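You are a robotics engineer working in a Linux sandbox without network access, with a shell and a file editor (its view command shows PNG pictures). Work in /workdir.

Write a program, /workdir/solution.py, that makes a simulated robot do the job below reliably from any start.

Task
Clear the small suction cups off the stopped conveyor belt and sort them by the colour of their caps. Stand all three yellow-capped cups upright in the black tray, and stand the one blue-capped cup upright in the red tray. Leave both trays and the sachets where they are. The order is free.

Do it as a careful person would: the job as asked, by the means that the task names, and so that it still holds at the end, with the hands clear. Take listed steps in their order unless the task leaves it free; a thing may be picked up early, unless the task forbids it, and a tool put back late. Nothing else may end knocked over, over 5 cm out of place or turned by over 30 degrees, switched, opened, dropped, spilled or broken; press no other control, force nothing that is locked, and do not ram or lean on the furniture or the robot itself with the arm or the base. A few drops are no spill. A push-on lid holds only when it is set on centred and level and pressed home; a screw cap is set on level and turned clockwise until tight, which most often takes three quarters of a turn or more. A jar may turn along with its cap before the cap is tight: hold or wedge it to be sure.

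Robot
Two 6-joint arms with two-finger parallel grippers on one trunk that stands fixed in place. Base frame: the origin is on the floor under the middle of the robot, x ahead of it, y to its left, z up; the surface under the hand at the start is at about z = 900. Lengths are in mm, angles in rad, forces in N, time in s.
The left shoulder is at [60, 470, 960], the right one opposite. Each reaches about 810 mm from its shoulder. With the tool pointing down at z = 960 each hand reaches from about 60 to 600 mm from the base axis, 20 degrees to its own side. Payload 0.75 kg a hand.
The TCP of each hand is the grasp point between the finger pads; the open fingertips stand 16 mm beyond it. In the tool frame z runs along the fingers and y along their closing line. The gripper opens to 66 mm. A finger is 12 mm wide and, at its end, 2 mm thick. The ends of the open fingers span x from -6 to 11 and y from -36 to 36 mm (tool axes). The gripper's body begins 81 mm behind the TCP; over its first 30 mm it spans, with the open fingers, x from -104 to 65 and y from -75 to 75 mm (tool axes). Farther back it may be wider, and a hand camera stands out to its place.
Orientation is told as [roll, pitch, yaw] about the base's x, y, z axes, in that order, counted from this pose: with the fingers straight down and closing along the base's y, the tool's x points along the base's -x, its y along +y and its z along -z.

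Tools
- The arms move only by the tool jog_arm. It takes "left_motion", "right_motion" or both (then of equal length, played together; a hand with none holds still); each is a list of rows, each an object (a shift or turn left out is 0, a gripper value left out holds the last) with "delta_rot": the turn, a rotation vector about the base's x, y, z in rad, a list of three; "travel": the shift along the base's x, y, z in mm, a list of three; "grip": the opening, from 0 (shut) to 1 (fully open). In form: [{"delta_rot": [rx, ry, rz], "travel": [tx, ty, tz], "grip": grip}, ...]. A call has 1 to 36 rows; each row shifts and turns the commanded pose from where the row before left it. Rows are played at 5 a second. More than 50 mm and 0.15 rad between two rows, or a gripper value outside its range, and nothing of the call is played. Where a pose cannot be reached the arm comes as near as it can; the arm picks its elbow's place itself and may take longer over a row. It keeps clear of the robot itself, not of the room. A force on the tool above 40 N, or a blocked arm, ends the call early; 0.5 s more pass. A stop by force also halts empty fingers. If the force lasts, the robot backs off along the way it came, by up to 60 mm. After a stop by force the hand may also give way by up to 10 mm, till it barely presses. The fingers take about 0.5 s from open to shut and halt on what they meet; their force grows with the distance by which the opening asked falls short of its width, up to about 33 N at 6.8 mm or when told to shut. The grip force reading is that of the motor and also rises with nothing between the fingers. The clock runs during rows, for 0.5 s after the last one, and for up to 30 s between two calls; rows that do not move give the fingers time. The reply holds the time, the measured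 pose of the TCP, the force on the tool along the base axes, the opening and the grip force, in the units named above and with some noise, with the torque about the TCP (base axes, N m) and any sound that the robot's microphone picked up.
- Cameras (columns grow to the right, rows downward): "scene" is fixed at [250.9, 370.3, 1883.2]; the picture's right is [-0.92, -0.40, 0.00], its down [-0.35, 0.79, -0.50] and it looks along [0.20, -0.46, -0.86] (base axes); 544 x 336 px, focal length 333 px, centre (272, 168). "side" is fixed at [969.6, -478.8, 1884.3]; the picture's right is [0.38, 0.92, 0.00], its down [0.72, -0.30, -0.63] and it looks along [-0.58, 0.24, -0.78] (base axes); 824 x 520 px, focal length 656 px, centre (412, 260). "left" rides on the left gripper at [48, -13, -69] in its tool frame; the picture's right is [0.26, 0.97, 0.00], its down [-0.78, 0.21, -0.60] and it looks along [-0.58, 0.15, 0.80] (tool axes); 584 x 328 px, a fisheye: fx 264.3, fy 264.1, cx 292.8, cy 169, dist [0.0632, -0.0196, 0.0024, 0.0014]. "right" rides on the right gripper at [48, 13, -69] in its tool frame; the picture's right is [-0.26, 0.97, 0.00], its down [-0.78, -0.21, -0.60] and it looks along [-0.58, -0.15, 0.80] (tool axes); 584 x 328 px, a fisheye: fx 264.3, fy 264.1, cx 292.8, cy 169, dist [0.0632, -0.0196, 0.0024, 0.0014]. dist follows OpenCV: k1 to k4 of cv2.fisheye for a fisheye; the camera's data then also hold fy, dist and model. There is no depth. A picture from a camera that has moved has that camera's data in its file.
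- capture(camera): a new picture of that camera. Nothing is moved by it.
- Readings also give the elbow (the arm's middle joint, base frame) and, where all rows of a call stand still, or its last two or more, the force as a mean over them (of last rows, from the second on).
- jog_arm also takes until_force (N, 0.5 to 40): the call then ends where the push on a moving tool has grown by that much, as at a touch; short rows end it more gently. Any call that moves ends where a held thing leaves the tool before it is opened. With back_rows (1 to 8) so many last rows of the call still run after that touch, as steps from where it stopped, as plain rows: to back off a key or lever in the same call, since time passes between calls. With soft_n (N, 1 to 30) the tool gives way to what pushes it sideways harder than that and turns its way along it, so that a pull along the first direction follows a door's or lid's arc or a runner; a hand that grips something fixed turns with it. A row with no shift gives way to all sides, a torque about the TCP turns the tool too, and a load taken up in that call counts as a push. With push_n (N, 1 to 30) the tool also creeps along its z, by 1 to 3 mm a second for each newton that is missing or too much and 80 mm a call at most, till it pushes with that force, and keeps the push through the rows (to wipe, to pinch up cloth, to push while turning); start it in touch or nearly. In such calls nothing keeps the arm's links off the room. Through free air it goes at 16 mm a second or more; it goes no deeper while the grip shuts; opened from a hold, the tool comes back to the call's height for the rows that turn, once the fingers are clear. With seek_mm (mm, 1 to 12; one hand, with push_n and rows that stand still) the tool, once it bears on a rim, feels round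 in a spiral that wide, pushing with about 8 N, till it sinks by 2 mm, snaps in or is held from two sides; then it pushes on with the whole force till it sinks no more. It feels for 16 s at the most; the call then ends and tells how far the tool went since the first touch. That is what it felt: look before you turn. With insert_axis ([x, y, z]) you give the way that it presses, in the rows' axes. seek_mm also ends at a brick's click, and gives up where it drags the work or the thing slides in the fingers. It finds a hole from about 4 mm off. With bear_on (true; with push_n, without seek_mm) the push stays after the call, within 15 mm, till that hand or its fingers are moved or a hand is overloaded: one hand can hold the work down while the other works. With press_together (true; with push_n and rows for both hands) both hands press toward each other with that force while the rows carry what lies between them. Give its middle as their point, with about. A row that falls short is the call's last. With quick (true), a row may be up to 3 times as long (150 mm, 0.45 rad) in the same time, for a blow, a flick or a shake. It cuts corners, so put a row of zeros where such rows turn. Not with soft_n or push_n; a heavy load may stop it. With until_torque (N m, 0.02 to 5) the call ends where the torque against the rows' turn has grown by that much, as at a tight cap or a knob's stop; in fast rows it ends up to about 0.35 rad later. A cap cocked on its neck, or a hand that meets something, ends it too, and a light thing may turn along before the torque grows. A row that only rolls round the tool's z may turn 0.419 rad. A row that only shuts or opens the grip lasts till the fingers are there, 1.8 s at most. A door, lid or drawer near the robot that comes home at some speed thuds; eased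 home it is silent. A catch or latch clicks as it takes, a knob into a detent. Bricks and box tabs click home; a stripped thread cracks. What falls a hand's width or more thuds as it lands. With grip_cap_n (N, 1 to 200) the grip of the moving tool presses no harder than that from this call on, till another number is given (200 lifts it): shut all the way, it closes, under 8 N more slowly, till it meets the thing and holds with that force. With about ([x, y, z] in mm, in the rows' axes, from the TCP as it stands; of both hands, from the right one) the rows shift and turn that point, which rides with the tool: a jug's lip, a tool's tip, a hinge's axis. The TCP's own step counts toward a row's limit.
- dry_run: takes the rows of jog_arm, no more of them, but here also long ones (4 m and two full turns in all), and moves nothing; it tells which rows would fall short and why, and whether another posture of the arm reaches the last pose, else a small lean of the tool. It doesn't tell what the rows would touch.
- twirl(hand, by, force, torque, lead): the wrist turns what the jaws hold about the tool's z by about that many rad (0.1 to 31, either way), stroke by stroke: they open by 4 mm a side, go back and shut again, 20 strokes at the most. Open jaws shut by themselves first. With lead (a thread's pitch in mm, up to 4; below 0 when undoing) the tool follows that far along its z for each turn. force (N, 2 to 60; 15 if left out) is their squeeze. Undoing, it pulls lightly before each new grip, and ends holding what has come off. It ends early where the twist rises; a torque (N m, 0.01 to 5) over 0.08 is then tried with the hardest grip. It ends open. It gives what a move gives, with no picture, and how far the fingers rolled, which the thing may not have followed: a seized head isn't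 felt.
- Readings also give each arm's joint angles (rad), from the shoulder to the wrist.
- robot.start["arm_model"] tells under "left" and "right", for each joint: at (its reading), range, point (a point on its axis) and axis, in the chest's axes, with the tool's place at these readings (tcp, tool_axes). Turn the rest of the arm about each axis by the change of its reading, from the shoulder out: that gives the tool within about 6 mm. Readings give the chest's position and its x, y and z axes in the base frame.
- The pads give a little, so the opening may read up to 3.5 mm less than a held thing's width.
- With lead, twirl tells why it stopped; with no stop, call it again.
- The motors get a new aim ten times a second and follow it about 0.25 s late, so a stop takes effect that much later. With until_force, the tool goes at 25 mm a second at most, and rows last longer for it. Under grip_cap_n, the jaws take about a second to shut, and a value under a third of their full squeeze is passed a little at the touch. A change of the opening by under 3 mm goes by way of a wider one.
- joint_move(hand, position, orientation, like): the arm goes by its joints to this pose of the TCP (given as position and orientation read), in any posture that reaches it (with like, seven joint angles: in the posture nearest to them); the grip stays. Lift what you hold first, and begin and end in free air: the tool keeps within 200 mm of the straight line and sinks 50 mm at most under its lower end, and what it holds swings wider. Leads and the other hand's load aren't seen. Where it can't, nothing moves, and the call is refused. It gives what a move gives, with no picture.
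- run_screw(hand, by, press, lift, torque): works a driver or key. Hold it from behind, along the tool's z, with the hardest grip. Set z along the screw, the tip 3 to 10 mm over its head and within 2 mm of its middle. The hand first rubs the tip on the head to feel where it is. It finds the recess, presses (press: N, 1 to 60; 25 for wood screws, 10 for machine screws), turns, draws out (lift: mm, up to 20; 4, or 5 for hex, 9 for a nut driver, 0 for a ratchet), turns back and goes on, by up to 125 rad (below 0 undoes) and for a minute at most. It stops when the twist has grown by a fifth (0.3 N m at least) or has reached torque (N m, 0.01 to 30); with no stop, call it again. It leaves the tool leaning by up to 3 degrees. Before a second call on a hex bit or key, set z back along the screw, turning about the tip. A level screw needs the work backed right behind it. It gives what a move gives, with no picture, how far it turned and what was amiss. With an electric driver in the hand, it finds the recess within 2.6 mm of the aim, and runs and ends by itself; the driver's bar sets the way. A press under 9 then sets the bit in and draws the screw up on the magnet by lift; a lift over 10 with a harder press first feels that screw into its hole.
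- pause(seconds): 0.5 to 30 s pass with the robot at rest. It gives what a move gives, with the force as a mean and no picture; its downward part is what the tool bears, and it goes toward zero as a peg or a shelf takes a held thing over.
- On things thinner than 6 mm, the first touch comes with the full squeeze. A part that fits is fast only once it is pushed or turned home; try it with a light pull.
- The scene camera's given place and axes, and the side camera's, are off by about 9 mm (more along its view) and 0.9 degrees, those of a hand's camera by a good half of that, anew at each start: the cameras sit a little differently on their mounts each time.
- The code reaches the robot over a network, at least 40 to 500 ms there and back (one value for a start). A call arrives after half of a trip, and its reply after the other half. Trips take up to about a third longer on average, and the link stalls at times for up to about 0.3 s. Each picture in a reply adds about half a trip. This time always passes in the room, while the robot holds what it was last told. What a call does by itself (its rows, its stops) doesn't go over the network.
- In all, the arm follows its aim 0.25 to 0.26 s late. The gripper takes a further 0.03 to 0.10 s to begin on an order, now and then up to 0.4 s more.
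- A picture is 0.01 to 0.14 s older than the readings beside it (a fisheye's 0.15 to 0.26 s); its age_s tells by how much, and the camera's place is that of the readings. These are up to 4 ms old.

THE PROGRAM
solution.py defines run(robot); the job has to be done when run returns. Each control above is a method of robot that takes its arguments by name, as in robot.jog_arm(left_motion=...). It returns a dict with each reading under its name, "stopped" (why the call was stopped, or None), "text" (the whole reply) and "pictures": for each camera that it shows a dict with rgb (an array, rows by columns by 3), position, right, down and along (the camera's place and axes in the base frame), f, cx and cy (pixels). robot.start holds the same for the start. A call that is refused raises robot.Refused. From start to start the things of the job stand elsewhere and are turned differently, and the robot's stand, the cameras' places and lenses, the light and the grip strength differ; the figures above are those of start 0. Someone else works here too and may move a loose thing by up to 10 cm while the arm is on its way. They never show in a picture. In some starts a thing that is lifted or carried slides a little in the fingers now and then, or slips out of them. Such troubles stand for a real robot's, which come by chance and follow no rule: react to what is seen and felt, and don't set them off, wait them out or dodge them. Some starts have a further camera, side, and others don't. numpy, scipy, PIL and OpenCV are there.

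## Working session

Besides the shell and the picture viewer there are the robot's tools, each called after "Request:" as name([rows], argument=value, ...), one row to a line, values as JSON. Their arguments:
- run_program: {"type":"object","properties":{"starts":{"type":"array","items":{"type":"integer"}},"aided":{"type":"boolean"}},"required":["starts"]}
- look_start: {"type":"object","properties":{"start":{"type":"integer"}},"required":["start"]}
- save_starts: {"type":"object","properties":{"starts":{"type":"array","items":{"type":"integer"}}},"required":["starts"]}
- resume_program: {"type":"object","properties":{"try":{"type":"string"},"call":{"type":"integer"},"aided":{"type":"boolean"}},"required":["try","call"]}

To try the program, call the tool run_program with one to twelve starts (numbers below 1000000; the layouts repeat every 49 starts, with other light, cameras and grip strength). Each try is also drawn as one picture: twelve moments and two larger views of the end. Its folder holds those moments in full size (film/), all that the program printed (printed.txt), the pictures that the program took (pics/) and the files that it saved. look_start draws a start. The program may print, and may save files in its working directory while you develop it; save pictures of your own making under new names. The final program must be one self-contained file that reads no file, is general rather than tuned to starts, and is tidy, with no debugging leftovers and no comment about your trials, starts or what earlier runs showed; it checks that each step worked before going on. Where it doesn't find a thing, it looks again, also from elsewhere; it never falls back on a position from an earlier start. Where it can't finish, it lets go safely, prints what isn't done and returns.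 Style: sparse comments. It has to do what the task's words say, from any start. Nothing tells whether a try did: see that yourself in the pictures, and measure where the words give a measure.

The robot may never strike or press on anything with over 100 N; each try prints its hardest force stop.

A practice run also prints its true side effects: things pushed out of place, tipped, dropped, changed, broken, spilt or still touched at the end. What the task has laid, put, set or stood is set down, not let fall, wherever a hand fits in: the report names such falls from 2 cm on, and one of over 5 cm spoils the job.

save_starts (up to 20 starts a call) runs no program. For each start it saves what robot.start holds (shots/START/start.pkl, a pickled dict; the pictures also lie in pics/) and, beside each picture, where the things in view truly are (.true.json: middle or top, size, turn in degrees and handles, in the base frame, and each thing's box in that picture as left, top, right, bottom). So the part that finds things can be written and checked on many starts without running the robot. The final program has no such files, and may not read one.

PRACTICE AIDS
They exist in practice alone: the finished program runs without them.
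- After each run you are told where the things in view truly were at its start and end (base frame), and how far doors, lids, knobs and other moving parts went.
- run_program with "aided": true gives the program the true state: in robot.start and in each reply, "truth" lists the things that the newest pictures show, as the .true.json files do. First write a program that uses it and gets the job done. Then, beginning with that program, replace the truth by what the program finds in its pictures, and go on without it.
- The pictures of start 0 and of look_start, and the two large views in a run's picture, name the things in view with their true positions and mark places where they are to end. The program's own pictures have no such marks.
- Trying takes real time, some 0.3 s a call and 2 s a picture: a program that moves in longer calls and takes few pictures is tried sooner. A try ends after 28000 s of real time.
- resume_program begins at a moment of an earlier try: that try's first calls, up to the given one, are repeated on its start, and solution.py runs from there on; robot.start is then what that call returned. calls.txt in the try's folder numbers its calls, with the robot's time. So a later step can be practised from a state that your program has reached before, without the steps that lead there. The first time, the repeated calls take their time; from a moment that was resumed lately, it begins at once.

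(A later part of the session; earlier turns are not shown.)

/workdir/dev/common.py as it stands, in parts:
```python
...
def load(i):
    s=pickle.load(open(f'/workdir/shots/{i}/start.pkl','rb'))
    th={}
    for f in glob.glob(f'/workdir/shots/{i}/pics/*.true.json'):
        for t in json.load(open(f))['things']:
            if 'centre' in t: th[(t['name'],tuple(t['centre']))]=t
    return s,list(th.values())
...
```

```bash
cd /workdir && cat src/60_job.py src/99_dev.py; cat dev/lib.py dev/ev.py dev/fs.py dev/common.py; ls runs dev
```

```text
def nearest(cups, colour, xy, within):
    near = [cup for cup in cups if cup.colour == colour and dist(cup.xy, xy) < within]
    return min(near, key=lambda cup: dist(cup.xy, xy), default=None)


def align(cups, others, limit):
    """The shift that lays the most cups onto the others, and how many those are."""
    best, best_count, best_value = np.zeros(2), 0, 0.0
    for shift in [b.xy - a.xy for a in cups for b in others if a.colour == b.colour and dist(a.xy, b.xy) < limit]:
        pairs = [(cup, nearest(others, cup.colour, cup.xy + shift, 16)) for cup in cups]
        shifts = [other.xy - cup.xy for cup, other in pairs if other]
        value = len(shifts) - 0.9 * np.linalg.norm(shift) / limit
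        if value > best_value:
            best, best_count, best_value = np.mean(shifts, axis=0), len(shifts), value
    return best, best_count


def see_cups(view):
    """The cups that stand near a hand's camera."""
    cups = []
    for colour in COUNT:
        for guess in cap_guesses(view, colour):
            middle, _, match = fit_cap(view, colour, guess)
            away = np.linalg.norm(middle - view.position)
            if match > 0.5 and away < 380 and abs(middle[2] - BELT_Z - CAP_MIDDLE - 2) < 12 + 0.08 * away:
                cups.append((Cup(colour, middle[:2]), middle))
    return cups


class FixedCamera:
    """A fixed camera is not quite where it is said to be; shift corrects the places that it gives."""

    def __init__(self, name):
        self.name, self.shift, self.trays = name, np.zeros(2), {}

    def view(self, link, arms):
        view = View(link.picture(self.name))
        hidden = np.zeros(view.rgb.shape[:2], np.uint8)
        for *middle, radius in np.vstack([arm.balls() for arm in arms]):
            size = view.focal[0] * radius / max((middle - view.position) @ view.axes[2], 100)
            cv2.circle(hidden, np.int32(view.project(np.array(middle))).tolist(), int(size), 1, -1)
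        return view, hidden == 0


class Job:
    def __init__(self, robot):
        self.link = Link(robot)
        self.arms = [Arm(self.link, hand) for hand in HANDS]
        self.cameras = [FixedCamera(name) for name in ("side", "scene") if name in robot.start["pictures"]]
        self.layout = Layout([], {})
        self.stood = []

    def correct(self, shift):
        """Take over from a hand's camera how far the fixed cameras are off."""
        for camera in self.cameras:
            camera.shift = camera.shift + shift
        for thing in self.layout.cups + list(self.layout.trays.values()):
            thing.xy = thing.xy + shift

    def survey(self):
        for arm in self.arms:
            arm.park()
        sightings, trays = [], {colour: [] for colour in TRAY_SIZE}
        for camera in self.cameras:
            view, visible = camera.view(self.link, self.arms)
            sightings.append([(Cup(colour, xy + camera.shift), share)
                              for colour in COUNT for xy, share in find_caps(view, colour)])
            for colour in TRAY_SIZE:
                tray = find_tray(view, visible, colour, camera.trays.get(colour))
                note(camera.name, colour, tray.xy + camera.shift, np.degrees(tray.yaw).round(), round(tray.score, 2))  #D
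                if tray.score > 0.4:
                    camera.trays[colour] = tray
                    trays[colour].append((camera, tray))
        if len(sightings) == 2:
            shift, count = align(*([cup for cup, _ in seen] for seen in sightings), 70)
            for camera, seen, part in zip(self.cameras, sightings, (0.5, -0.5)):
                if count >= 2:
                    camera.shift = camera.shift + part * shift
                    for cup, _ in seen:
                        cup.xy = cup.xy + part * shift
        self.layout.cups = merge_cups(sum(sightings, []))
        for colour, found in trays.items():
            if found:
                self.layout.trays[colour] = merge_trays([replace(t, xy=t.xy + c.shift) for c, t in found])
        note("survey", self.link.reading["t"], [(c.colour, c.xy) for c in self.layout.cups],  #D
             [(t.colour, t.xy) for t in self.layout.trays.values()], [c.shift for c in self.cameras])  #D

    def follow_trays(self):
        """Look past the arms whether a tray has been moved since the survey."""
        views = [camera.view(self.link, self.arms) for camera in self.cameras]
        for colour, tray in self.layout.trays.items():
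            gain, moved = 0.0, []
            for camera, (view, visible) in zip(self.cameras, views):
                if colour in camera.trays:
                    before = camera.trays[colour]
                    now, kept = find_tray(view, visible, colour, before), find_tray(view, visible, colour, before, 8)
                    note("follow", camera.name, colour, now.xy - before.xy, round(now.score, 2), round(kept.score, 2))  #D
                    if now.score > 0.4:
                        gain = max(gain, now.score - kept.score)
                        moved.append(replace(now, xy=tray.xy + now.xy - before.xy))
            if gain > 0.15:
                self.layout.trays[colour] = merge_trays(moved)

    def pick(self, arm, cup, axes):
        floor = self.layout.floor(cup.xy)
        middle = lifted(cup.xy, floor + CAP_MIDDLE)
        arm.move(middle - axes @ HOLD - 135 * axes[:, 2], axes, rest=1)
        seen = see_cups(arm.look())
        cups = [found for found, _ in seen]
        shift, count = align(self.layout.cups, cups, 55)
        found = nearest(cups, cup.colour, cup.xy + shift, 16)
        note("hover", [(c.colour, m) for c, m in seen], shift, count)  #D
        if found is None:
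            raise Interrupted(f"the {cup.colour} cup is not where it was")
        self.correct(shift)
        middle = dict(seen)[found]
        if arm.strain(middle - axes @ HOLD, axes) > 70:
            raise Interrupted(f"the {cup.colour} cup is farther out than it seemed")
        for away in (55, 15, 0, 0, 0):
            aim = axes if away > 15 else arm.pose[1]
            arm.move(middle - aim @ HOLD - away * aim[:, 2], aim, step=20, rest=1, width=PICK_WIDTH)
            view = arm.look()
            now, _, match = fit_cap(view, cup.colour, middle)
            off = arm.local(now) - HOLD
            note("close", away, now, round(match, 2), "off", off, "axis", np.degrees(fit_cap(view, cup.colour, now, free_axis=True)[1][:2]))  #D
            if match < 0.55 or np.linalg.norm(now - middle) > 6 + away / 4:
                raise Interrupted(f"the {cup.colour} cup has moved")
            middle = now
            if away == 0 and np.all(np.abs(off) < (3, 4, 3)):
                break
        if np.any(np.abs(off) > (5, 7, 5)):
            raise Interrupted("the fingers did not get round the cap")
        self.correct(middle[:2] - cup.xy)
        arm.grip(0.0)
        if not 22 < arm.width < 31:
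            raise Interrupted(f"the fingers did not get hold of the {cup.colour} cup")
        position, axes = arm.pose
        return axes, (position + axes @ HOLD)[2] - floor

    def held(self, arm, cup):
        if arm.width < 15:
            raise Interrupted(f"the {cup.colour} cup slipped out")
        position, axes = arm.pose
        view = arm.look()
        middle, _, match = fit_cap(view, cup.colour, position + axes @ HOLD)
        middle2, axis, match2 = fit_cap(view, cup.colour, middle, free_axis=True)
        note("held", arm.local(middle) - HOLD, round(match, 2), arm.local(middle2) - HOLD, round(match2, 2), np.degrees(axis[:2]))  #D

    def destination(self, transfer):
        arm, cup, lean = transfer.arm, transfer.cup, transfer.lean
        if transfer.relay is None:
            scores, spots, axes = self.layout.drops(arm, cup)
            return spots[lean], axes[lean], scores[lean]
        spots = self.layout.belt_spots()
        scores, axes = self.layout.postures(arm, cup, spots, False)
        best = np.argmax(scores[:, lean] - 0.5 * np.linalg.norm(spots - transfer.relay, axis=1))
        return spots[best], axes[best, lean], scores[best, lean]

    def set_down(self, arm, position):
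        """Lower the cup in small steps till the hand no longer follows."""
        arm.move(position + 28 * UP, step=15)
        arm.move(position + 14 * UP, step=10)
        lag, steps = 0.0, []
        while lag < 7 or steps[-1] > 1.5:
            before = arm.position[2]
            if before < position[2] - 14:
                raise Interrupted("the cup found no floor")
            arm.shift(-4 * UP)
            steps.append(before - arm.position[2])
            lag = max(lag + 4 - steps[-1], 0)
        note("contact", arm.position - position, np.array(steps))  #D
        if arm.position[2] > position[2] + 13:
            raise Interrupted("the cup met something")
        arm.shift(lag * UP)

    def transfer(self, transfer):
        arm, cup = transfer.arm, transfer.cup
        _, height = self.pick(arm, cup, transfer.axes)
        carry = BELT_Z + height + 90
        arm.move(arm.position + 40 * UP, step=12)
        arm.rise(carry, step=20)
        self.held(arm, cup)
        for _ in range(3):
            spot, axes, score = self.destination(transfer)
            position = lifted(spot, self.layout.floor(spot) + height) - axes @ HOLD
            note("to", spot, score)  #D
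            if dist(arm.position, arm.within_reach(lifted(position, carry), axes)) < 10:
                break
            arm.move(lifted(position, carry), axes, step=25, rest=1)
            self.follow_trays()
        self.held(arm, cup)
        self.set_down(arm, position)
        middle = arm.position + arm.pose[1] @ HOLD
        arm.grip(RELEASE_WIDTH)
        arm.move(arm.position + 25 * UP, step=10)
        arm.move(middle - 60 * axes[:, 2], step=15, rest=1)
        view = arm.look()
        now, _, match = fit_cap(view, cup.colour, middle)
        note("stood", now, now - middle, round(match, 2), np.degrees(fit_cap(view, cup.colour, now, free_axis=True)[1][:2]))  #D
        if match > 0.55:
            self.stood.append(Cup(cup.colour, now[:2]))

    def let_go(self, arm):
        for step in (lambda: arm.grip(max(PICK_WIDTH, arm.width)), lambda: arm.rise(BELT_Z + 130, step=15)):
            try:
                step()
            except Interrupted:
                pass

    def run(self):
        for _ in range(14):
            self.survey()
            todo = [cup for cup in self.layout.cups if not self.layout.is_sorted(cup)]
            if not todo:
                return
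            transfer = self.layout.plan(self.arms, todo)
            note("PLAN", transfer.cup.colour, transfer.cup.xy, transfer.arm.hand, round(transfer.score), np.degrees(LEANS[transfer.lean]).round(), transfer.relay)  #D
            try:
                self.transfer(transfer)
            except Interrupted as reason:
                print(reason)
                self.let_go(transfer.arm)


def merge_cups(sightings):
    """Join what several pictures show, and keep the surest cups of each colour."""
    groups = []
    for cup, weight in sightings:
        same = [g for g in groups if g[0][0].colour == cup.colour and dist(g[0][0].xy, cup.xy) < 25]
        if same:
            same[0].append((cup, weight))
        else:
            groups.append([(cup, weight)])
    groups.sort(key=lambda group: -sum(weight for _, weight in group))
    cups = [Cup(group[0][0].colour, np.mean([cup.xy for cup, _ in group], axis=0)) for group in groups]
    return [cup for colour, count in COUNT.items() for cup in [c for c in cups if c.colour == colour][:count]]


def merge_trays(trays):
    best = max(trays, key=lambda tray: tray.score)
    return replace(best, xy=np.mean([tray.xy for tray in trays if dist(tray.xy, best.xy) < 35], axis=0))


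def run(robot):
    Job(robot).run()


import pickle as _pickle, traceback as _tb
np.set_printoptions(precision=1, suppress=True, linewidth=250)
_LOG = []


def note(*a):
    print(*[str(x).replace("array", "") for x in a])


class _Rec:
    def __init__(s, robot, hide):
        s._r, s.Refused, s._hide = robot, robot.Refused, hide
        s.start = dict(robot.start)
        if hide:
            s.start["pictures"] = {k: v for k, v in s.start["pictures"].items() if k != "side"}
        _LOG.append(("start", {}, s._pack(robot.start)))

    def _pack(s, r):
        r = dict(r)
        if "pictures" in r:
            r["pictures"] = {k: dict(v, rgb=cv2.imencode(".png", v["rgb"])[1]) for k, v in r["pictures"].items()}
        return r

    def __getattr__(s, name):
        def call(**kw):
            r = getattr(s._r, name)(**kw)
            _LOG.append((name, kw, s._pack(r)))
            return r
        return call


_run = run


def run(robot):
    try:
        _run(_Rec(robot, HIDE_SIDE))
    except Exception:
        _tb.print_exc(file=__import__("sys").stdout)
    _pickle.dump(_LOG, open("log.pkl", "wb"))


HIDE_SIDE = False
import glob
for _f in sorted(glob.glob('/workdir/src/[0-9]*.py')): exec(compile(open(_f).read(),_f,'exec'))
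"""events from the truth in an aided log"""
import pickle,sys,glob,re,numpy as np
from scipy.spatial.transform import Rotation as Ro
np.set_printoptions(precision=0,suppress=True,linewidth=200)
R0=np.diag([-1.,1,-1])
for d in sorted(glob.glob(f'/workdir/runs/{sys.argv[1]}*')):
    try: L=pickle.load(open(d+'/log.pkl','rb'))
    except Exception as e: print(d,'no log'); continue
    txt=open((glob.glob(d+'/notes.txt')+[d+'/printed.txt'])[0]).read().splitlines()
    print('==',d.split('/')[-1],len(L),'calls; plans',[l.split()[1][0]+re.search('(left|right) (-?\d+)',l)[0][0]+re.search('(left|right) (-?\d+)',l)[2] for l in txt if l.startswith('PLAN')])
    for l in txt:
        if not re.match(r'\s+(left|right) |side|scene|survey|PLAN|mount|hover|close|held|to |follow|contact|stood|#',l): print('   !',l[:200])
    prev={}; inh={}; 
    for k,(name,kw,r) in enumerate(L):
        if 'truth' not in r or 'left_position' not in r: continue
        cur=[(t['name'].split()[0][:6],np.array(t['centre']),t.get('tilt',0),t['yaw']) for t in r['truth'] if 'centre' in t and ('cup' in t['name'] or 'tray' in t['name'] or 'sachet' in t['name'])]
        P={h:(np.array(r[h+'_position']),Ro.from_euler('xyz',r[h+'_orientation']).as_matrix()@R0,r[h+'_width']) for h in('left','right')}
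        for n,c,tilt,yaw in cur:
            h=min(P,key=lambda h:np.linalg.norm(P[h][0]-c)); dd=np.linalg.norm(P[h][0]-c)
            if dd<30 and 15<P[h][2]<33 and n in ('yellow','blue-c'):
                loc=(c-P[h][0])@P[h][1]
                if h in inh and np.linalg.norm(loc-inh[h])>3.2: print(f'   slide call {k} t {r["t"]}',n,loc-inh[h],'tilt',tilt,'z',c[2]); inh[h]=loc
                inh.setdefault(h,loc)
                if tilt>7: print(f'   heldtilt call {k}',tilt)
            else:
                old=[o for o in prev.get(n,[])]
                if old and len(old)>=sum(x[0]==n for x in cur):
                    o=min(old,key=lambda o:np.linalg.norm(o-c))
                    if np.linalg.norm(o-c)>3.5 and not(n=='weed' and np.linalg.norm(o-c)>120): print(f'   moved call {k} t {r["t"]}',n,o,'->',c,'tilt',tilt,'hand',h,round(dd),'w',P[h][2])
        for h in P:
            if not 15<P[h][2]<33: inh.pop(h,None)
        for n in set(x[0] for x in cur):
            new=[x[1] for x in cur if x[0]==n]
            if len(new)>=len(prev.get(n,[])): prev[n]=new
            else:
                old=list(prev[n])
                for c in new: old.pop(int(np.argmin([np.linalg.norm(o-c) for o in old])))
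                prev[n]=new+old
        if r['stopped']: print(f'   STOP call {k}',r['stopped'])
import pickle,sys,glob,numpy as np
np.set_printoptions(precision=1,suppress=True,linewidth=200)
for d in sorted(glob.glob(f'/workdir/runs/{sys.argv[1]}*')):
    L=[e for e in pickle.load(open(d+'/log.pkl','rb')) if e[0]!='capture']
    mx=max((np.linalg.norm(r[h+'_wrist_force']),k,h) for k,(n,kw,r) in enumerate(L) for h in('left','right'))
    print(d[-11:],'max F',np.round(mx[0]),mx[2],np.array(L[mx[1]][2][mx[2]+'_position']))
    for k,(n,kw,r) in enumerate(L):
        if r['stopped']:
            for n,kw,r in L[k-2:k+1]:
                h=list(kw)[0].split('_')[0]; rows=kw[h+'_motion']
                print('   ',r['t'],h,len(rows),np.array(rows[0]['travel']),np.degrees(rows[0].get('delta_rot',[0,0,0])),'at',np.array(r[h+'_position']),'F',r[h+'_wrist_force'],'q',np.degrees(r[h+'_joint angles']).round(),bool(r['stopped']))
            print('   ',r['text'][:260])
import pickle, json, glob, numpy as np
def load(i):
    s=pickle.load(open(f'/workdir/shots/{i}/start.pkl','rb'))
    th={}
    for f in glob.glob(f'/workdir/shots/{i}/pics/*.true.json'):
        for t in json.load(open(f))['things']:
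            if 'centre' in t: th[(t['name'],tuple(t['centre']))]=t
    return s,list(th.values())
import os
IDS=sorted(int(d) for d in os.listdir('/workdir/shots'))
def truth(i):
    th={}
    for j in IDS:
        if j%49==i%49:
            for f in glob.glob(f'/workdir/shots/{j}/pics/*.true.json'):
                for t in json.load(open(f))['things']:
                    if 'centre' in t: th[(t['name'],tuple(t['centre']))]=t
    return list(th.values())
def start(i): return pickle.load(open(f'/workdir/shots/{i}/start.pkl','rb'))
dev:
a1.py
a2.py
a3.py
a4.py
common.py
ev.py
exphead.py
fs.py
kin.py
lib.py
list.py
m.png
m_left.png
m_scene.png
m_side.png
mont.py
t1.py
t2.py
t3.py
t4.py
t5.py
t6.py
z.py
z2.py
z3.py
z4.py
z5.py
z6.py
z7.py

runs:
004_start0
005_start0
006_start0
007_start3
009_start0
009_start3
010_start1
010_start11
010_start2
010_start22
010_start29
010_start34
010_start4
010_start5
010_start6
010_start7
010_start8
010_start9
```

```bash
cd /workdir && python3 -W ignore dev/ev.py 010 | cut -c1-220; python3 -W ignore dev/fs.py 010 | cut -c1-330
```

```text
== 010_start1 183 calls; plans ['bl20', 'yr19', 'yr13', 'yl14', 'yr17']
   slide call 17 t 25.8 blue-c [-2. -0. -4.] tilt 4 z 1032.0
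   slide call 64 t 76.2 yellow [0. 3. 1.] tilt 1 z 926.0
   slide call 91 t 106.8 yellow [8. 2. 7.] tilt 6 z 1008.0
   slide call 97 t 113.5 yellow [-1.  3.  0.] tilt 4 z 927.0
   slide call 122 t 142.7 yellow [1. 4. 1.] tilt 1 z 999.0
   slide call 133 t 153.2 yellow [ 0. -3. -0.] tilt 2 z 925.0
   slide call 159 t 182.4 yellow [-5.  0. -1.] tilt 2 z 1004.0
== 010_start11 183 calls; plans ['bl20', 'yr20', 'yr6', 'yl1', 'yr18']
   slide call 91 t 105.5 yellow [-6.  3. -2.] tilt 4 z 1016.0
   slide call 126 t 147.8 yellow [-2. -3.  1.] tilt 1 z 1017.0
   slide call 160 t 187.0 yellow [ 1.  4. -1.] tilt 4 z 994.0
== 010_start2 198 calls; plans ['yr18', 'yr18', 'yr18', 'yl16', 'bl15', 'yl9', 'yl12', 'yr15']
   ! the yellow cup is not where it was
   ! the yellow cup is not where it was
   ! the yellow cup has moved
   moved call 56 t 73.3 yellow [628.  82. 921.] -> [566.  91. 921.] tilt 0 hand left 63 w 49.9
   slide call 178 t 209.1 yellow [-2.  0.  6.] tilt 3 z 988.0
   moved call 190 t 220.3 yellow [ 476. -120.  934.] -> [ 476. -120.  925.] tilt 0 hand right 20 w 41.7
== 010_start22 192 calls; plans ['yr20', 'yr14', 'yr13', 'bl12', 'yl-1', 'yr18']
   ! the right arm was stopped: stopped in row 1 (right hand): the force on the tool passed its limit at 40 N (the readings are from after the stop); the commanded pose is now the measured one
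   ! the cup met something
   STOP call 54 stopped in row 1 (right hand): the force on the tool passed its limit at 40 N (the readings are from after the stop); the commanded pose is now the measured one
   moved call 55 t 68.9 yellow [ 567.  -92. 1001.] -> [567. -93. 921.] tilt 0 hand right 90 w 49.9
   slide call 83 t 101.6 yellow [-2.  0.  2.] tilt 3 z 929.0
   slide call 109 t 133.6 blue-c [-3. -2. -7.] tilt 5 z 1031.0
   moved call 153 t 183.2 yellow [514. -20. 949.] -> [517. -21. 921.] tilt 0 hand left 36 w 50.2
   slide call 175 t 211.7 yellow [-1.  3. -0.] tilt 3 z 966.0
== 010_start29 186 calls; plans ['yr20', 'bl5', 'yr4', 'yl-8', 'yl-9', 'yr18']
   ! the cup met something
   ! the left arm was stopped: stopped in row 1 (left hand): the force on the tool passed its limit at 40 N (the readings are from after the stop); the commanded pose is now the measured one
   slide call 60 t 74.9 blue-c [ 1. -1. -3.] tilt 1 z 945.0
   moved call 63 t 77.9 blue-c [586. 165. 944.] -> [585. 165. 926.] tilt 1 hand left 25 w 50.2
   slide call 112 t 138.4 yellow [14.  2. 10.] tilt 4 z 928.0
   STOP call 114 stopped in row 1 (left hand): the force on the tool passed its limit at 40 N (the readings are from after the stop); the commanded pose is now the measured one
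   moved call 115 t 142.6 yellow [663.  54. 977.] -> [664.  55. 921.] tilt 0 hand left 73 w 49.9
   slide call 131 t 164.9 yellow [2. 3. 2.] tilt 4 z 982.0
   slide call 134 t 169.1 yellow [2. 0. 8.] tilt 2 z 1010.0
   slide call 141 t 177.6 yellow [ 1. -3. -1.] tilt 4 z 922.0
   slide call 165 t 207.2 yellow [-2.  4. -1.] tilt 4 z 1021.0
== 010_start34 167 calls; plans ['bl18', 'yr18', 'yl8', 'yr20', 'yr-4']
   ! the cup met something
   moved call 27 t 33.2 blue-c [547. 257. 939.] -> [548. 257. 925.] tilt 0 hand left 18 w 49.9
   slide call 54 t 63.6 yellow [-0. -3. -1.] tilt 1 z 940.0
   moved call 57 t 66.3 yellow [ 608. -177.  937.] -> [ 608. -177.  925.] tilt 0 hand right 12 w 42.4
   slide call 87 t 100.0 yellow [ 3. -2. -1.] tilt 3 z 922.0
   slide call 112 t 129.7 yellow [ 5. -3.  3.] tilt 4 z 1004.0
   slide call 151 t 171.9 yellow [ 2. -3. -1.] tilt 2 z 959.0
== 010_start4 176 calls; plans ['bl18', 'yr13', 'yr13', 'yl15', 'yr18']
   slide call 17 t 23.7 blue-c [ 2.  2. -1.] tilt 2 z 1017.0
== 010_start5 210 calls; plans ['yr20', 'yr16', 'yr14', 'yr14', 'bl12', 'yl-3', 'yr15']
   ! the yellow cup is farther out than it seemed
   ! the fingers did not get round the cap
   ! the cup met something
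   slide call 17 t 23.3 yellow [-2.  4.  0.] tilt 2 z 989.0
   slide call 85 t 97.7 yellow [-4. -2.  4.] tilt 5 z 1022.0
   moved call 130 t 146.0 blue-c [552. 210. 943.] -> [553. 214. 925.] tilt 0 hand left 22 w 49.6
   slide call 186 t 211.4 yellow [-2.  3.  0.] tilt 2 z 994.0
== 010_start6 144 calls; plans ['yr21', 'bl19', 'yr7', 'yr4']
   slide call 89 t 138.9 yellow [ 4. -2.  3.] tilt 1 z 1028.0
   slide call 94 t 146.8 yellow [-0.  3.  0.] tilt 3 z 936.0
   slide call 123 t 191.2 yellow [-0.  0. -5.] tilt 4 z 1027.0
   slide call 134 t 206.3 yellow [0. 3. 1.] tilt 3 z 926.0
== 010_start7 177 calls; plans ['yr19', 'yr18', 'bl17', 'yl7', 'yr8']
   slide call 23 t 31.9 yellow [ 2. -2.  2.] tilt 1 z 933.0
   slide call 84 t 100.8 blue-c [ 2. -1.  6.] tilt 1 z 1002.0
   slide call 86 t 104.7 blue-c [ 3. -0.  1.] tilt 3 z 994.0
== 010_start8 212 calls; plans ['yr20', 'yr10', 'br11', 'bl18', 'yr3', 'yr16']
   slide call 22 t 29.4 yellow [ 1. -3. -1.] tilt 3 z 950.0
   slide call 53 t 61.2 yellow [-2. -0. -2.] tilt 3 z 1021.0
   slide call 85 t 94.8 blue-c [ 0.  3. -1.] tilt 5 z 988.0
   slide call 120 t 132.0 blue-c [2. 2. 2.] tilt 1 z 1010.0
   slide call 161 t 175.0 yellow [-3. -3.  1.] tilt 2 z 929.0
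   slide call 166 t 178.8 yellow [ 1. -4.  0.] tilt 0 z 921.0
   slide call 199 t 213.6 yellow [ 3. -2.  1.] tilt 1 z 927.0
== 010_start9 149 calls; plans ['yr21', 'bl18', 'yr8', 'yl4', 'yl13']
   ! the left arm was stopped: stopped in row 2 (left hand): the force on the tool passed its limit at 40 N (the readings are from after the stop); the commanded pose is now the measured one
   ! the left arm was stopped: stopped in row 2 (left hand): the force on the tool passed its limit at 40 N (the readings are from after the stop); the commanded pose is now the measured one
   ! Traceback (most recent call last):
   !   File "solution.py", line 930, in run
   !     _run(_Rec(robot, HIDE_SIDE))
   !     ~~~~^^^^^^^^^^^^^^^^^^^^^^^^
   !   File "solution.py", line 891, in run
   !     Job(robot).run()
   !     ~~~~~~~~~~~~~~^^
   !   File "solution.py", line 858, in run
   !     self.survey()
   !     ~~~~~~~~~~~^^
   !   File "solution.py", line 708, in survey
   !     arm.park()
   !     ~~~~~~~~^^
   !   File "solution.py", line 491, in park
   !     self.move(place, tool_axes(heading, 0.0), step=45, width=FULL_WIDTH)
   !     ~~~~~~~~~^^^^^^^^^^^^^^^^^^^^^^^^^^^^^^^^^^^^^^^^^^^^^^^^^^^^^^^^^^^
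   !   File "solution.py", line 475, in move
   !     self.shift(self.within_reach(position, axes) - now, rotation, **options)
   !     ~~~~~~~~~~^^^^^^^^^^^^^^^^^^^^^^^^^^^^^^^^^^^^^^^^^^^^^^^^^^^^^^^^^^^^^^
   !   File "solution.py", line 468, in shift
   !     raise Interrupted(f"the {self.hand} arm was stopped: {stopped}")
   ! <run_path>.Interrupted: the left arm was stopped: stopped in row 2 (left hand): the force on the tool passed its limit at 40 N (the readings are from after the stop); the commanded pose is now the mea
   STOP call 123 stopped in row 2 (left hand): the force on the tool passed its limit at 40 N (the readings are from after the stop); the commanded pose is now the measured one
   moved call 124 t 146.5 yellow [ 626.    8. 1021.] -> [625.   8. 921.] tilt 0 hand left 96 w 49.9
   STOP call 142 stopped in row 2 (left hand): the force on the tool passed its limit at 40 N (the readings are from after the stop); the commanded pose is now the measured one
   moved call 143 t 172.9 yellow [ 613.   12. 1021.] -> [614.  14. 921.] tilt 0 hand left 97 w 49.9
   STOP call 148 stopped in row 2 (left hand): the force on the tool passed its limit at 40 N (the readings are from after the stop); the commanded pose is now the measured one
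/010_start1 max F 36.0 right [521.2 -19.2 995.4]
010_start11 max F 35.0 left [ 531.1   55.5 1017.2]
/010_start2 max F 36.0 right [478.8  63.5 966.6]
010_start22 max F 37.0 right [ 551.8  -98.9 1030.3]
    65.4 right 3 [-3.4 -2.1 15.8] [0. 0. 0.] at [ 570.9  -88.1 1007.6] F [-20.4, -12.8, -8.6] q [ 32.  48.   0.  30.  17.  78. -36.] False
    66.3 right 1 [-4.4 -2.7  7.8] [0. 0. 0.] at [ 568.6  -89.4 1000. ] F [31.5, 19.0, 6.5] q [ 32.  48.   0.  30.  17.  79. -36.] False
    67.2 right 1 [-6.7 -4.1 15.4] [0. 0. 0.] at [ 566.5  -90.9 1011.3] F [-2.5, -2.1, 4.0] q [ 32.  47.   0.  32.  17.  78. -35.] True
    t: 67.2
left_position: [228.8, 328.9, 1114.7]
left_orientation: [-0.019, 0.007, -0.698]
left_wrist_force: [0.7, -0.9, 1.7]
left_torque: [0.04, -0.05, 0.04]
left_width: 66.0
left_grasp_force: 0.1
left_joint angles: [0.679, -0.438, 0.0, 1.815, 0.019, 1.772, -0.0
010_start29 max F 38.0 left [ 497.9   74.7 1004.6]
    138.4 left 4 [ 0.  0. 10.] [0. 0. 0.] at [668.3  62.9 943.9] F [-16.1, 14.6, -4.0] q [ 37.  54.   0.  41. -24.  35.  31.] False
    140.1 left 4 [-0.7  0.5 15.4] [0. 0. 0.] at [668.9  63.6 999.4] F [-14.6, 12.6, -7.7] q [ 37.  55.   0.  29. -20.  46.  24.] False
    141.3 left 1 [-3.5  2.7  6. ] [0. 0. 0.] at [665.7  65.5 992.8] F [-8.4, 6.4, -2.7] q [ 37.  54.   0.  32. -20.  45.  24.] True
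    t: 141.3
left_position: [665.7, 65.5, 992.8]
left_orientation: [0.016, -0.916, -0.368]
left_wrist_force: [-8.4, 6.4, -2.7]
left_torque: [0.07, -0.06, 0.0]
left_width: 26.9
left_grasp_force: 20.8
left_joint angles: [0.654, 0.935, 0.0, 0.553, -0.344, 0.791, 0.42
010_start34 max F 35.0 left [ 673.2   96.7 1012.3]
/010_start4 max F 33.0 right [450.9   3.1 999.9]
/010_start5 max F 34.0 right [ 550.4 -130.6 1020.3]
/010_start6 max F 33.0 right [593.8   6.8 961.8]
/010_start7 max F 34.0 right [ 567.3  -27.4 1012.6]
/010_start8 max F 35.0 right [ 637.3  -18.4 1009. ]
/010_start9 max F 38.0 left [ 614.    13.1 1012.6]
    142.0 left 4 [-1.7  1.3 16.6] [0. 0. 0.] at [634.    6.1 990.1] F [-1.2, 1.7, -10.0] q [39. 56.  0. 28.  0. 43.  1.] False
    142.8 left 1 [-5.4  4.4 15. ] [0. 0. 0.] at [ 630.8    8.7 1013.8] F [29.5, -22.9, 2.6] q [39. 53.  0. 29.  0. 44.  1.] False
    144.4 left 10 [-20.  -10.8  -1. ] [-0.1 -0.1 -1.8] at [ 623.1    7.8 1018.7] F [-28.3, 23.2, -9.4] q [39. 50.  0. 33.  0. 43.  0.] True
    t: 144.4
left_position: [623.1, 7.8, 1018.7]
left_orientation: [-0.009, -0.937, -0.675]
left_wrist_force: [-28.3, 23.2, -9.4]
left_torque: [-0.34, -0.27, -0.1]
left_width: 27.0
left_grasp_force: 32.9
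left_joint angles: [0.688, 0.88, 0.0, 0.583, 0.0, 0.742, 0.0
    167.8 left 4 [-1.5  1.2 15.7] [0. 0. 0.] at [618.5   9.6 989.8] F [-2.7, 1.8, -8.8] q [39. 55.  0. 28. -0. 50.  0.] False
    168.8 left 1 [-6.3  5.2 15.9] [0. 0. 0.] at [ 614.    13.1 1012.6] F [28.8, -24.6, 3.4] q [39. 52.  0. 30. -0. 50.  0.] False
    170.3 left 9 [-20.3 -12.6  -0.9] [-0.1 -0.1 -1.9] at [ 609.7   13.1 1020.7] F [-26.8, 22.9, -8.5] q [40. 50.  0. 32.  0. 50.  0.] True
    t: 170.3
left_position: [609.7, 13.1, 1020.7]
left_orientation: [-0.007, -0.854, -0.686]
left_wrist_force: [-26.8, 22.9, -8.5]
left_torque: [-0.17, -0.27, 0.01]
left_width: 26.7
left_grasp_force: 33.0
left_joint angles: [0.693, 0.869, 0.0, 0.557, 0.0, 0.864, 0
    175.5 left 1 [-2.8  2.3  7.5] [0. 0. 0.] at [ 607.1   18.7 1020.4] F [29.2, -23.6, 4.0] q [39. 50.  0. 31. -0. 52.  0.] False
    176.4 left 1 [-3.3  2.8  9.6] [0. 0. 0.] at [ 603.8   21.4 1031. ] F [28.6, -24.1, 4.6] q [39. 48.  0. 32. -0. 53.  0.] False
    177.3 left 11 [-34.1  27.9   7.2] [ 2.7  3.3 -0.1] at [ 597.5   26.9 1035.9] F [-24.7, 20.8, -8.5] q [39. 45.  0. 36. -0. 52.  0.] True
    t: 177.3
left_position: [597.5, 26.9, 1035.9]
left_orientation: [-0.002, -0.81, -0.684]
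left_wrist_force: [-24.7, 20.8, -8.5]
left_torque: [0.02, 0.12, -0.01]
left_width: 65.8
left_grasp_force: 0.1
left_joint angles: [0.689, 0.792, 0.0, 0.628, -0.002, 0.913, 0
```

```bash
cd /workdir && ls runs/010_start2 runs/010_start2/film; grep -v '^  ' runs/010_start2/printed.txt | cut -c1-260 | head -120; nproc
```

```text
runs/010_start2:
calls.txt
film
film.png
log.pkl
pics
printed.txt
solution.py

runs/010_start2/film:
00_0s.png
01_23s.png
02_40s.png
03_61s.png
04_79s.png
05_97s.png
06_115s.png
07_135s.png
08_155s.png
09_182s.png
10_203s.png
11_228s.png
side black [ 486. -102.] 86.0 0.69
side red [500. 312.] 90.0 0.75
scene black [ 462. -116.] 86.0 0.76
scene red [484. 306.] 88.0 0.66
survey 3.6 [('yellow', ([478.9,  61.7])), ('yellow', ([576. ,  29.2])), ('yellow', ([622.1,  85. ])), ('blue', ([515.6, 193.7]))] [('black', ([ 474., -109.])), ('red', ([492., 309.]))] [([-9.9, -4.2]), ([9.9, 4.2])]
PLAN yellow [478.9  61.7] right 18 35.0 None
mount right [ 46.6   9.8 -67.8] 0.765211
hover [('yellow', ([642.2, 109.9, 926. ])), ('yellow', ([590.6,  43.5, 928.5])), ('yellow', ([482.1,  64.6, 926.3]))] [17.3 19.6] 2
the yellow cup is not where it was
side black [ 476.1 -106.2] 86.0 0.69
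side red [490.1 307.8] 90.0 0.75
scene black [ 471.9 -111.8] 86.0 0.74
scene red [493.9 310.2] 88.0 0.67
survey 16.5 [('yellow', ([478.9,  61.7])), ('yellow', ([576. ,  29.2])), ('yellow', ([622.1,  85. ])), ('blue', ([515.6, 193.6]))] [('black', ([ 474., -109.])), ('red', ([492., 309.]))] [([-9.9, -4.2]), ([9.9, 4.2])]
PLAN yellow [478.9  61.7] right 18 35.0 None
mount right [ 46.6   9.9 -67.8] 0.75337356
hover [('yellow', ([638.7, 108.7, 928. ])), ('yellow', ([593.6,  45.1, 926.9])), ('yellow', ([482. ,  65.2, 926.2]))] [17.1 19.8] 2
the yellow cup is not where it was
side black [ 476.1 -106.2] 86.0 0.7
side red [490.1 307.8] 90.0 0.75
scene black [ 471.9 -109.8] 86.0 0.74
scene red [493.9 308.2] 90.0 0.66
survey 25.9 [('yellow', ([478.9,  61.6])), ('yellow', ([576.1,  29.2])), ('yellow', ([622.1,  85. ])), ('blue', ([515.6, 193.6]))] [('black', ([ 474., -108.])), ('red', ([492., 308.]))] [([-9.9, -4.2]), ([9.9, 4.2])]
PLAN yellow [478.9  61.6] right 18 35.0 None
hover [('yellow', ([639.6, 108.4, 927.3])), ('yellow', ([591.1,  43.6, 928.2])), ('yellow', ([482.6,  64.9, 925.6]))] [12.1 13.7] 3
close 55 [480.9  63.3 923.8] 0.85 off [ 2.  -3.  53.6] axis [-12.1  -5.8]
close 15 [479.   62.5 922. ] 0.75 off [ 0.8  0.9 15.8] axis [-7.4 -0.3]
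close 0 [478.6  62.1 921.8] 0.82 off [ 1.5 -0.7 -0.5] axis [-6.2  0.6]
held [ 1.8 -0.1 -0.6] 0.6 [ 2.2  0.2 -1.6] 0.7 [-1.8  4.3]
to [ 527.5 -111.3] 19.35653904720794
follow side black [0. 0.] 0.69 0.69
follow scene black [-8. -2.] 0.49 0.49
follow side red [0. 0.] 0.75 0.75
follow scene red [0. 0.] 0.66 0.66
to [ 527.5 -111.3] 19.35653904720794
held [ 2.2 -0.  -1.4] 0.6 [ 2.1  0.1 -1.4] 0.63 [-3.2  1.8]
contact [-0.1  0.6 -0.1] [4.3 4.4 3.6 3.6 4.1 4.  0.6 0.3]
stood [ 528.  -112.2  926.9] [ 0.8 -1.5  0.3] 0.78 [-12.6  -3.8]
side black [ 475.8 -105.8] 86.0 0.69
side red [489.8 308.2] 90.0 0.75
scene black [ 471.6 -111.3] 86.0 0.75
scene red [493.6 308.7] 90.0 0.67
survey 65.4 [('yellow', ([575.7,  29.7])), ('yellow', ([621.8,  85.5])), ('yellow', ([ 524. , -110.6])), ('blue', ([515.3, 194.2]))] [('black', ([ 473.7, -108.5])), ('red', ([491.7, 308.5]))] [([-10.8,  -3.5]), ([10.1,  4.5])]
PLAN yellow [621.8  85.5] left 16 35.0 None
mount left [ 48.8 -12.1 -73.9] 0.76720005
hover [('yellow', ([630.3,  79.7, 925.7])), ('yellow', ([ 538.2, -123.1,  930.8])), ('yellow', ([583.9,  22.8, 927.6]))] [10.3 -8.4] 3
close 55 [630.3  79.7 925.7] 0.0 off [-4.5 -0.2 53.4] axis [0. 0.]
the yellow cup has moved
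side black [ 485.5 -113.8] 86.0 0.69
side red [499.5 300.2] 90.0 0.75
scene black [ 482.4 -119.9] 86.0 0.75
scene red [504.4 302.1] 88.0 0.67
survey 78.5 [('yellow', ([585.8,  21.4])), ('yellow', ([571. ,  86.1])), ('yellow', ([ 534.3, -119.1])), ('blue', ([525.6, 185.8]))] [('black', ([ 483.9, -116.9])), ('red', ([501.9, 301.1]))] [([ -0.5, -11.6]), ([20.4, -4.2])]
PLAN blue [525.6 185.8] left 15 10.0 None
mount left [ 48.8 -12.1 -73.9] 0.7290998
hover [('yellow', ([589.2,  30.3, 926.1])), ('yellow', ([572.7,  92.1, 923.2])), ('blue', ([523.6, 187.1, 918.3]))] [1.1 5.4] 3
close 55 [520.7 188.6 921.2] 0.9 off [-6.6 -3.8 33.2] axis [-0.   5.9]
close 15 [520.1 188.4 921. ] 0.9 off [-0.5 -0.3 17. ] axis [-1.7  3.7]
close 0 [519.8 188.8 921.1] 0.87 off [ 1.5 -0.2  5.1] axis [-0.5  7.4]
close 0 [519.9 188.7 921.2] 0.88 off [-0.2  0.7 -1.8] axis [-2.1  6.3]
held [-0.6 -0.  -1.4] 0.83 [-0.6 -0.1 -1.5] 0.82 [-0.1  0.8]
to [496.3 304.1] 17.162994211754334
follow side black [0. 0.] 0.7 0.7
follow scene black [2. 2.] 0.74 0.74
follow side red [6. 0.] 0.63 0.63
follow scene red [ 0. -2.] 0.65 0.65
to [496.3 304.1] 17.162994211754334
held [-1.  -0.2 -0.7] 0.63 [-0.9 -0.1 -0.8] 0.65 [-1.8  2.9]
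contact [ 0.5 -0.2 -0.4] [2.1 3.3 2.3 2.8 4.2 4.4 2.  1. ]
stood [500.3 301.6 917.6] [ 4.9 -2.4 -5.9] 0.82 [-10.5   5.3]
side black [ 479.8 -110.6] 86.0 0.7
side red [493.8 303.4] 90.0 0.73
scene black [ 476.7 -117.2] 86.0 0.75
scene red [498.7 302.8] 90.0 0.64
survey 116.9 [('yellow', ([580.1,  24.4])), ('yellow', ([565.3,  89.1])), ('yellow', ([ 528.6, -116.1])), ('blue', ([495.1, 302.8]))] [('black', ([ 478.3, -113.9])), ('red', ([496.3, 303.1]))] [([-6.1, -8.2]), ([14.6, -1.5])]
PLAN yellow [565.3  89.1] left 9 35.0 None
hover [('yellow', ([582.1,  25.1, 927.7])), ('yellow', ([566.4,  89.1, 925.6]))] [1.5 0.3] 2
close 55 [564.5  88.6 924.1] 0.87 off [-0.3 -0.2 55.7] axis [-5.1  5.4]
close 15 [564.   88.2 923.1] 0.85 off [-0.7 -0.8 16.2] axis [-2.5  2.2]
close 0 [563.8  88.4 922.8] 0.88 off [-0.9 -0.9 -0.3] axis [-3.   2.3]
held [-0.3 -0.2 -0.2] 0.62 [-0.1 -0.2 -0.6] 0.62 [1. 1.]
to [ 423.  -110.9] 8.135905926309643
follow side black [0. 2.] 0.68 0.68
follow scene black [0. 0.] 0.71 0.71
follow side red [0. 0.] 0.73 0.73
follow scene red [0. 2.] 0.64 0.64
to [ 423.  -110.9] 8.135905926309643
held [ 0.5 -0.5 -1.5] 0.7 [ 0.1 -0.3 -0.9] 0.62 [-0.8  2.4]
contact [ 0.7 -2.3 -0.4] [5.  3.  4.7 0.8 0.2]
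stood [ 424.  -112.7  928.1] [0.9 0.2 1.4] 0.87 [-0.7  1.6]
side black [ 478.5 -111. ] 86.0 0.69
side red [492.5 303. ] 90.0 0.73
scene black [ 475.2 -118.3] 86.0 0.75
scene red [497.2 303.7] 88.0 0.65
survey 153.3 [('yellow', ([578.8,  23.5])), ('yellow', ([ 424.3, -110.1])), ('yellow', ([ 527.1, -117. ])), ('blue', ([493.7, 302. ]))] [('black', ([ 476.8, -114.6])), ('red', ([494.8, 303.4]))] [([-8.1, -8.4]), ([13.8, -2.8])]
PLAN yellow [578.8  23.5] left 12 45.0 [414.1  55.6]
hover [('yellow', ([ 533.9, -121.7,  931.7])), ('yellow', ([581.3,  22.3, 925.6])), ('yellow', ([ 430.9, -118. ,  930.7]))] [ 5.3 -4.6] 3
close 55 [578.1  22.8 924.6] 0.87 off [ 1.9 -2.5 51.6] axis [-0.1  1.4]
close 15 [577.8  22.7 923.7] 0.95 off [ 0.9 -0.4 15.5] axis [-1.3  2. ]
close 0 [578.2  22.1 922.9] 0.85 off [-0.1  0.9  1.8] axis [-2.7  2. ]
held [ 0.6 -0.4  0.6] 0.55 [ 0.8 -0.4  0.3] 0.55 [ 0.2 -0.3]
to [413.5  54.2] 18.658407346410208
follow side black [4. 0.] 0.61 0.61
follow scene black [0. 0.] 0.74 0.74
follow side red [0. 0.] 0.73 0.73
follow scene red [0. 0.] 0.64 0.64
to [413.5  54.2] 18.658407346410208
held [ 0.7 -0.1  0.5] 0.57 [ 4.  -2.  -4.2] 0.48 [ 7.7 -5.7]
contact [ 1.2 -2.1  0.4] [4.6 3.8 4.2 0.3 0.2]
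stood [414.3  51.6 925. ] [-0.3 -0.4  0.1] 0.85 [-0.4  1.4]
side black [ 477.3 -111.8] 86.0 0.69
side red [491.3 302.2] 90.0 0.73
scene black [ 475.1 -120.2] 86.0 0.74
scene red [497.1 301.8] 88.0 0.65
survey 191.6 [('yellow', ([416.2,  51.7])), ('yellow', ([ 423.6, -111.5])), ('yellow', ([ 526.5, -118.3])), ('blue', ([493.1, 300.7]))] [('black', ([ 476.2, -116. ])), ('red', ([494.2, 302. ]))] [([-8.7, -9.4]), ([13.1, -4.7])]
PLAN yellow [416.2  51.7] right 15 30.0 None
hover [('yellow', ([ 538.3, -100.4,  941.1])), ('yellow', ([418.3,  59.6, 923.4])), ('yellow', ([ 442.2, -103.8,  928.5]))] [10.8 11.1] 3
close 55 [416.6  58.7 922.4] 0.87 off [ 0.8 -0.2 56.7] axis [-9.1 -8.4]
close 15 [415.8  59.7 922.8] 0.82 off [ 1.4  1.2 15.4] axis [-7.8 -4.6]
close 0 [413.8  58.3 920.7] 0.72 off [-1.4  1.9  0.3] axis [-5.1 -1.6]
2
```

```bash
cd /workdir && cat > dev/sd.py <<'EOF'
"""set-down sequences: true cup height, step, force"""
import pickle,sys,glob,numpy as np
np.set_printoptions(precision=1,suppress=True,linewidth=250)
for d in sorted(glob.glob(f'/workdir/runs/{sys.argv[1]}*')):
    L=[e for e in pickle.load(open(d+'/log.pkl','rb')) if e[0]!='capture']
    seq=[]
    for k,(n,kw,r) in enumerate(L):
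        if n!='jog_arm': continue
        h=list(kw)[0].split('_')[0]; rows=kw[h+'_motion']
        if len(rows)==1 and np.allclose(rows[0]['travel'],[0,0,-4]):
            p=np.array(r[h+'_position']); p0=np.array(L[k-1][2][h+'_position'])
            cs=[np.array(t['centre']) for t in r.get('truth',[]) if 'centre' in t and 'cup' in t['name']]
            c=min(cs,key=lambda c:np.linalg.norm(c-p))
            seq.append((p0[2]-p[2],c[2],r[h+'_wrist_force'][2],np.degrees(r[h+'_joint angles'][3])))
        elif seq:
            s=np.array(seq); seq=[]
            if len(sys.argv)>2 and s[-1,1]<928: continue
            print(d[-7:],h[0],'elb',round(s[-1,3]),'step',s[:,0],'z',(s[:,1]-900).round().astype(int),'Fz',s[:,2].round().astype(int))
EOF
python3 dev/sd.py 010 | cut -c1-230
```

```text
_start1 l elb 84 step [4.  3.4 3.4 4.3 1.3 0.7 0.2] z [40 36 33 29 28 27 27] Fz [ 7  7  7  7  9 13 15]
_start1 r elb 86 step [3.6 4.1 3.9 4.2 3.9 3.8 3.7 4.1 0.6 0. ] z [54 50 46 42 38 34 30 26 26 26] Fz [ 7  6  6  6  6  7  7  6  9 12]
_start1 r elb 99 step [4.1 0.7 0.4 0.2] z [27 26 26 26] Fz [ 7  9 13 14]
_start1 l elb 79 step [4.2 3.9 3.7 3.6 4.  4.5 3.5 0.2 0.1] z [45 41 38 34 30 25 22 22 22] Fz [ 7  7  7  7  7  6  7 10 11]
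_start1 r elb 101 step [4.3 3.7 3.9 4.1 4.  3.5 2.6 0.3 0.3] z [48 44 41 37 32 29 26 26 26] Fz [ 6  7  6  6  6  6 10 12 14]
start11 l elb 84 step [ 3.3  2.4  1.1  3.4  2.7  1.9  4.   4.   2.2 -0.1] z [47 45 43 40 37 35 32 27 26 25] Fz [ 4  5  6  6  7  7  6  7 11 12]
start11 r elb 91 step [2.7 3.3 1.1 2.9 3.4 4.3 3.5 2.2 0.5] z [46 43 42 39 36 31 28 26 25] Fz [ 4  5  6  6  6  6  7  7 13]
start11 r elb 89 step [4.6 3.3 4.2 3.5 3.9 0.4 1.2] z [41 38 34 30 27 26 25] Fz [ 6  5  5  5  6  9 13]
start11 l elb 82 step [3.7 4.3 4.3 2.  0.5 0.2] z [33 28 24 22 22 22] Fz [ 7  6  7  8 11 12]
start11 r elb 83 step [3.3 0.6 3.8 4.1 4.3 4.6 1.5 1.4] z [45 44 41 37 32 28 26 25] Fz [ 5  5  7  5  6  7 10 14]
_start2 r elb 87 step [4.3 4.4 3.6 3.6 4.1 4.  0.6 0.3] z [47 42 38 35 31 27 26 26] Fz [ 6  6  7  6  7  7  9 10]
_start2 l elb 91 step [2.1 3.3 2.3 2.8 4.2 4.4 2.  1. ] z [45 41 39 36 32 28 26 25] Fz [ 5  5  6  6  6  5 10 14]
_start2 l elb 46 step [5.  3.  4.7 0.8 0.2] z [34 31 26 25 25] Fz [ 6  6  4 11 14]
_start2 l elb 106 step [4.6 3.8 4.2 0.3 0.2] z [30 26 22 22 22] Fz [ 6  6  6 10 11]
_start2 r elb 78 step [3.6 3.3 0.9 3.3 0.9] z [43 40 39 36 35] Fz [3 4 4 5 5]
start22 r elb 86 step [4.1 4.  5.1 3.5 3.6 3.6 0.1 0.2] z [46 42 37 33 30 26 26 26] Fz [ 6  7  6  6  7  7 11 13]
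start22 r elb 89 step [4.1 4.7 3.1 2.5 0.  0.4] z [37 32 29 26 26 26] Fz [ 6  7  6 11 13 15]
start22 l elb 74 step [ 4.1  4.4  3.9  4.3  1.   0.6 -0.1] z [40 36 32 28 27 27 27] Fz [ 7  6  7  5 11 15 17]
start22 l elb 62 step [ 0.3 -0.4] z [48 49] Fz [6 6]
start22 r elb 79 step [4.3 3.6 4.4 2.4 0.3 0.6] z [36 33 28 26 26 25] Fz [ 6  7  6 10 14 18]
start29 r elb 98 step [5.  3.4 4.6 4.1 4.  3.5 2.  0.1 0.3] z [48 44 40 36 32 28 26 26 26] Fz [ 7  6  7  8  8  6 10 12 14]
start29 l elb 49 step [-0.5  1.1] z [45 44] Fz [-2  5]
start29 r elb 92 step [3.9 4.3 3.8 4.1 4.1 2.9 0.4 0.4] z [45 41 37 33 29 26 25 25] Fz [ 7  7  7  7  6 10 16 18]
start29 l elb 78 step [5.6 0.  0. ] z [22 22 22] Fz [ 6  7 10]
start29 r elb 94 step [3.9 5.2 3.8 3.3 0.4 0.8] z [38 33 29 26 26 25] Fz [ 6  7  6  9 12 14]
start34 l elb 75 step [1.7 3.5 2.7 1. ] z [46 43 40 39] Fz [3 4 3 5]
start34 r elb 65 step [4.1 1.7 1.6 3.2 1.2] z [46 44 43 40 38] Fz [3 4 4 4 4]
start34 l elb 79 step [6.  3.  3.6 0.1 0.3] z [29 26 22 22 22] Fz [5 6 7 8 9]
start34 r elb 83 step [4.8 3.9 3.9 4.1 0.4 0. ] z [39 35 31 27 27 26] Fz [ 6  6  6  6 12 13]
start34 r elb 66 step [4.3 4.4 3.3 0.7 0.1] z [34 30 26 26 26] Fz [ 6  4  5  8 10]
_start4 l elb 99 step [4.  4.3 3.9 3.6 0.1 0.3] z [37 33 29 26 26 26] Fz [ 6  6  7  8 11 17]
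_start4 r elb 65 step [4.  4.9 2.7 0.2 0.1] z [34 29 26 26 26] Fz [ 4  5  5  9 10]
_start4 r elb 90 step [4.1 3.8 3.2 0.1 0.1] z [33 30 26 26 26] Fz [ 6  5  6 10 12]
_start4 l elb 68 step [1.9 2.2 3.5 4.7 3.2 1.9 0.2] z [37 35 31 27 24 22 22] Fz [ 6  6  7  7  6 10 15]
_start4 r elb 63 step [3.1 4.1 3.7 0.7 0.2] z [34 30 26 26 26] Fz [ 6  6  6 15 16]
_start5 r elb 86 step [3.  2.9 3.1 1.2 1.7 2.8 1.9 2.9 4.9 2.3 0. ] z [49 46 43 42 40 38 35 33 27 26 25] Fz [ 3  4  3  4  4  5  5  5  6 10 11]
_start5 r elb 102 step [4.2 3.5 4.1 2.7 0.7 0.4] z [37 34 30 27 27 26] Fz [ 5  7  6  8 13 16]
_start5 l elb 70 step [ 4.8  1.6  1.   3.4 -0.1] z [49 47 46 43 43] Fz [4 4 6 5 6]
_start5 l elb 68 step [4.4 3.4 4.5 3.7 4.1 4.1 3.2 0.3 0.3] z [46 42 38 34 30 26 23 22 22] Fz [ 7  6  6  7  6  6  7  8 11]
_start5 r elb 87 step [3.4 4.2 5.2 3.5 4.5 4.1 3.4 0.1 0.3] z [50 46 41 37 33 29 26 25 25] Fz [ 5  6  6  6  6  5  7 13 16]
_start6 r elb 82 step [3.4 3.2 2.8 1.2 4.2 4.1 2.7 0.3] z [44 41 38 37 33 28 26 26] Fz [ 5  5  6  6  6  6  8 12]
_start6 l elb 100 step [5.1 5.2 3.  3.2 0.2 0.8] z [38 33 29 26 26 26] Fz [ 8  7  7  8 10 15]
_start6 r elb 114 step [4.1 3.4 1.6 0.1 0.3] z [32 28 26 26 26] Fz [ 7  7  9 12 14]
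_start6 r elb 102 step [3.8 5.  3.5 3.8 0.2 0.1] z [39 34 30 27 26 26] Fz [ 7  6  6  8 12 15]
_start7 r elb 102 step [5.  4.1 3.1 0.2 0. ] z [33 29 26 26 26] Fz [ 6  7  6 10 13]
_start7 r elb 113 step [4.4 4.4 3.5 2.  0.2 0.3] z [35 31 28 26 26 25] Fz [ 7  7  7  8 11 15]
_start7 l elb 85 step [5.  1.5 0.2 0.1] z [27 26 26 26] Fz [ 6  8 12 15]
_start7 l elb 74 step [2.3 4.7 2.3 2.2 1.9 2.7 4.4 4.5 1.2] z [46 41 39 36 35 32 28 23 22] Fz [ 4  5  5  5  6  7  6  7 10]
_start7 r elb 92 step [4.1 4.7 3.4 2.2 0.8 0.3] z [36 32 28 26 26 25] Fz [ 6  6  6 10 14 17]
_start8 r elb 82 step [4.4 3.8 3.6 3.9 3.3 4.6 0.2 0.1] z [45 42 38 34 31 26 26 26] Fz [ 7  6  6  6  6  6  8 11]
_start8 r elb 104 step [4.7 3.4 4.2 4.  0.2 0. ] z [38 35 31 27 27 27] Fz [ 6  7  6  7 10 13]
_start8 r elb 75 step [3.9 4.7 2.7 1.6 0. ] z [31 27 24 22 22] Fz [5 5 6 6 9]
_start8 l elb 51 step [4.4 2.9 4.7 1.2 3.2 0.2] z [37 34 30 28 25 25] Fz [ 5  5  5  6  9 12]
_start8 r elb 91 step [3.2 4.3 3.5 3.4 0.  0.2] z [33 29 25 22 22 22] Fz [ 6  4  6  6  8 10]
_start8 r elb 85 step [3.6 4.  4.  3.6 3.9 3.6 1.7 0.5] z [47 43 39 35 31 27 26 25] Fz [ 5  6  6  6  6  6  8 12]
_start9 r elb 93 step [ 4.5  3.9  4.7  3.3  4.   4.  -0.3  0.6] z [45 42 37 34 30 26 26 26] Fz [ 7  6  5  6  7  8 10 13]
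_start9 l elb 90 step [4.6 3.6 3.2 4.2 3.6 0.1 0.2] z [41 37 34 29 26 26 26] Fz [ 7  6  6  6  7 13 17]
_start9 r elb 102 step [3.9 4.1 4.2 1.3 0.  0.3] z [36 32 27 26 26 26] Fz [ 7  7  6 11 14 16]
```

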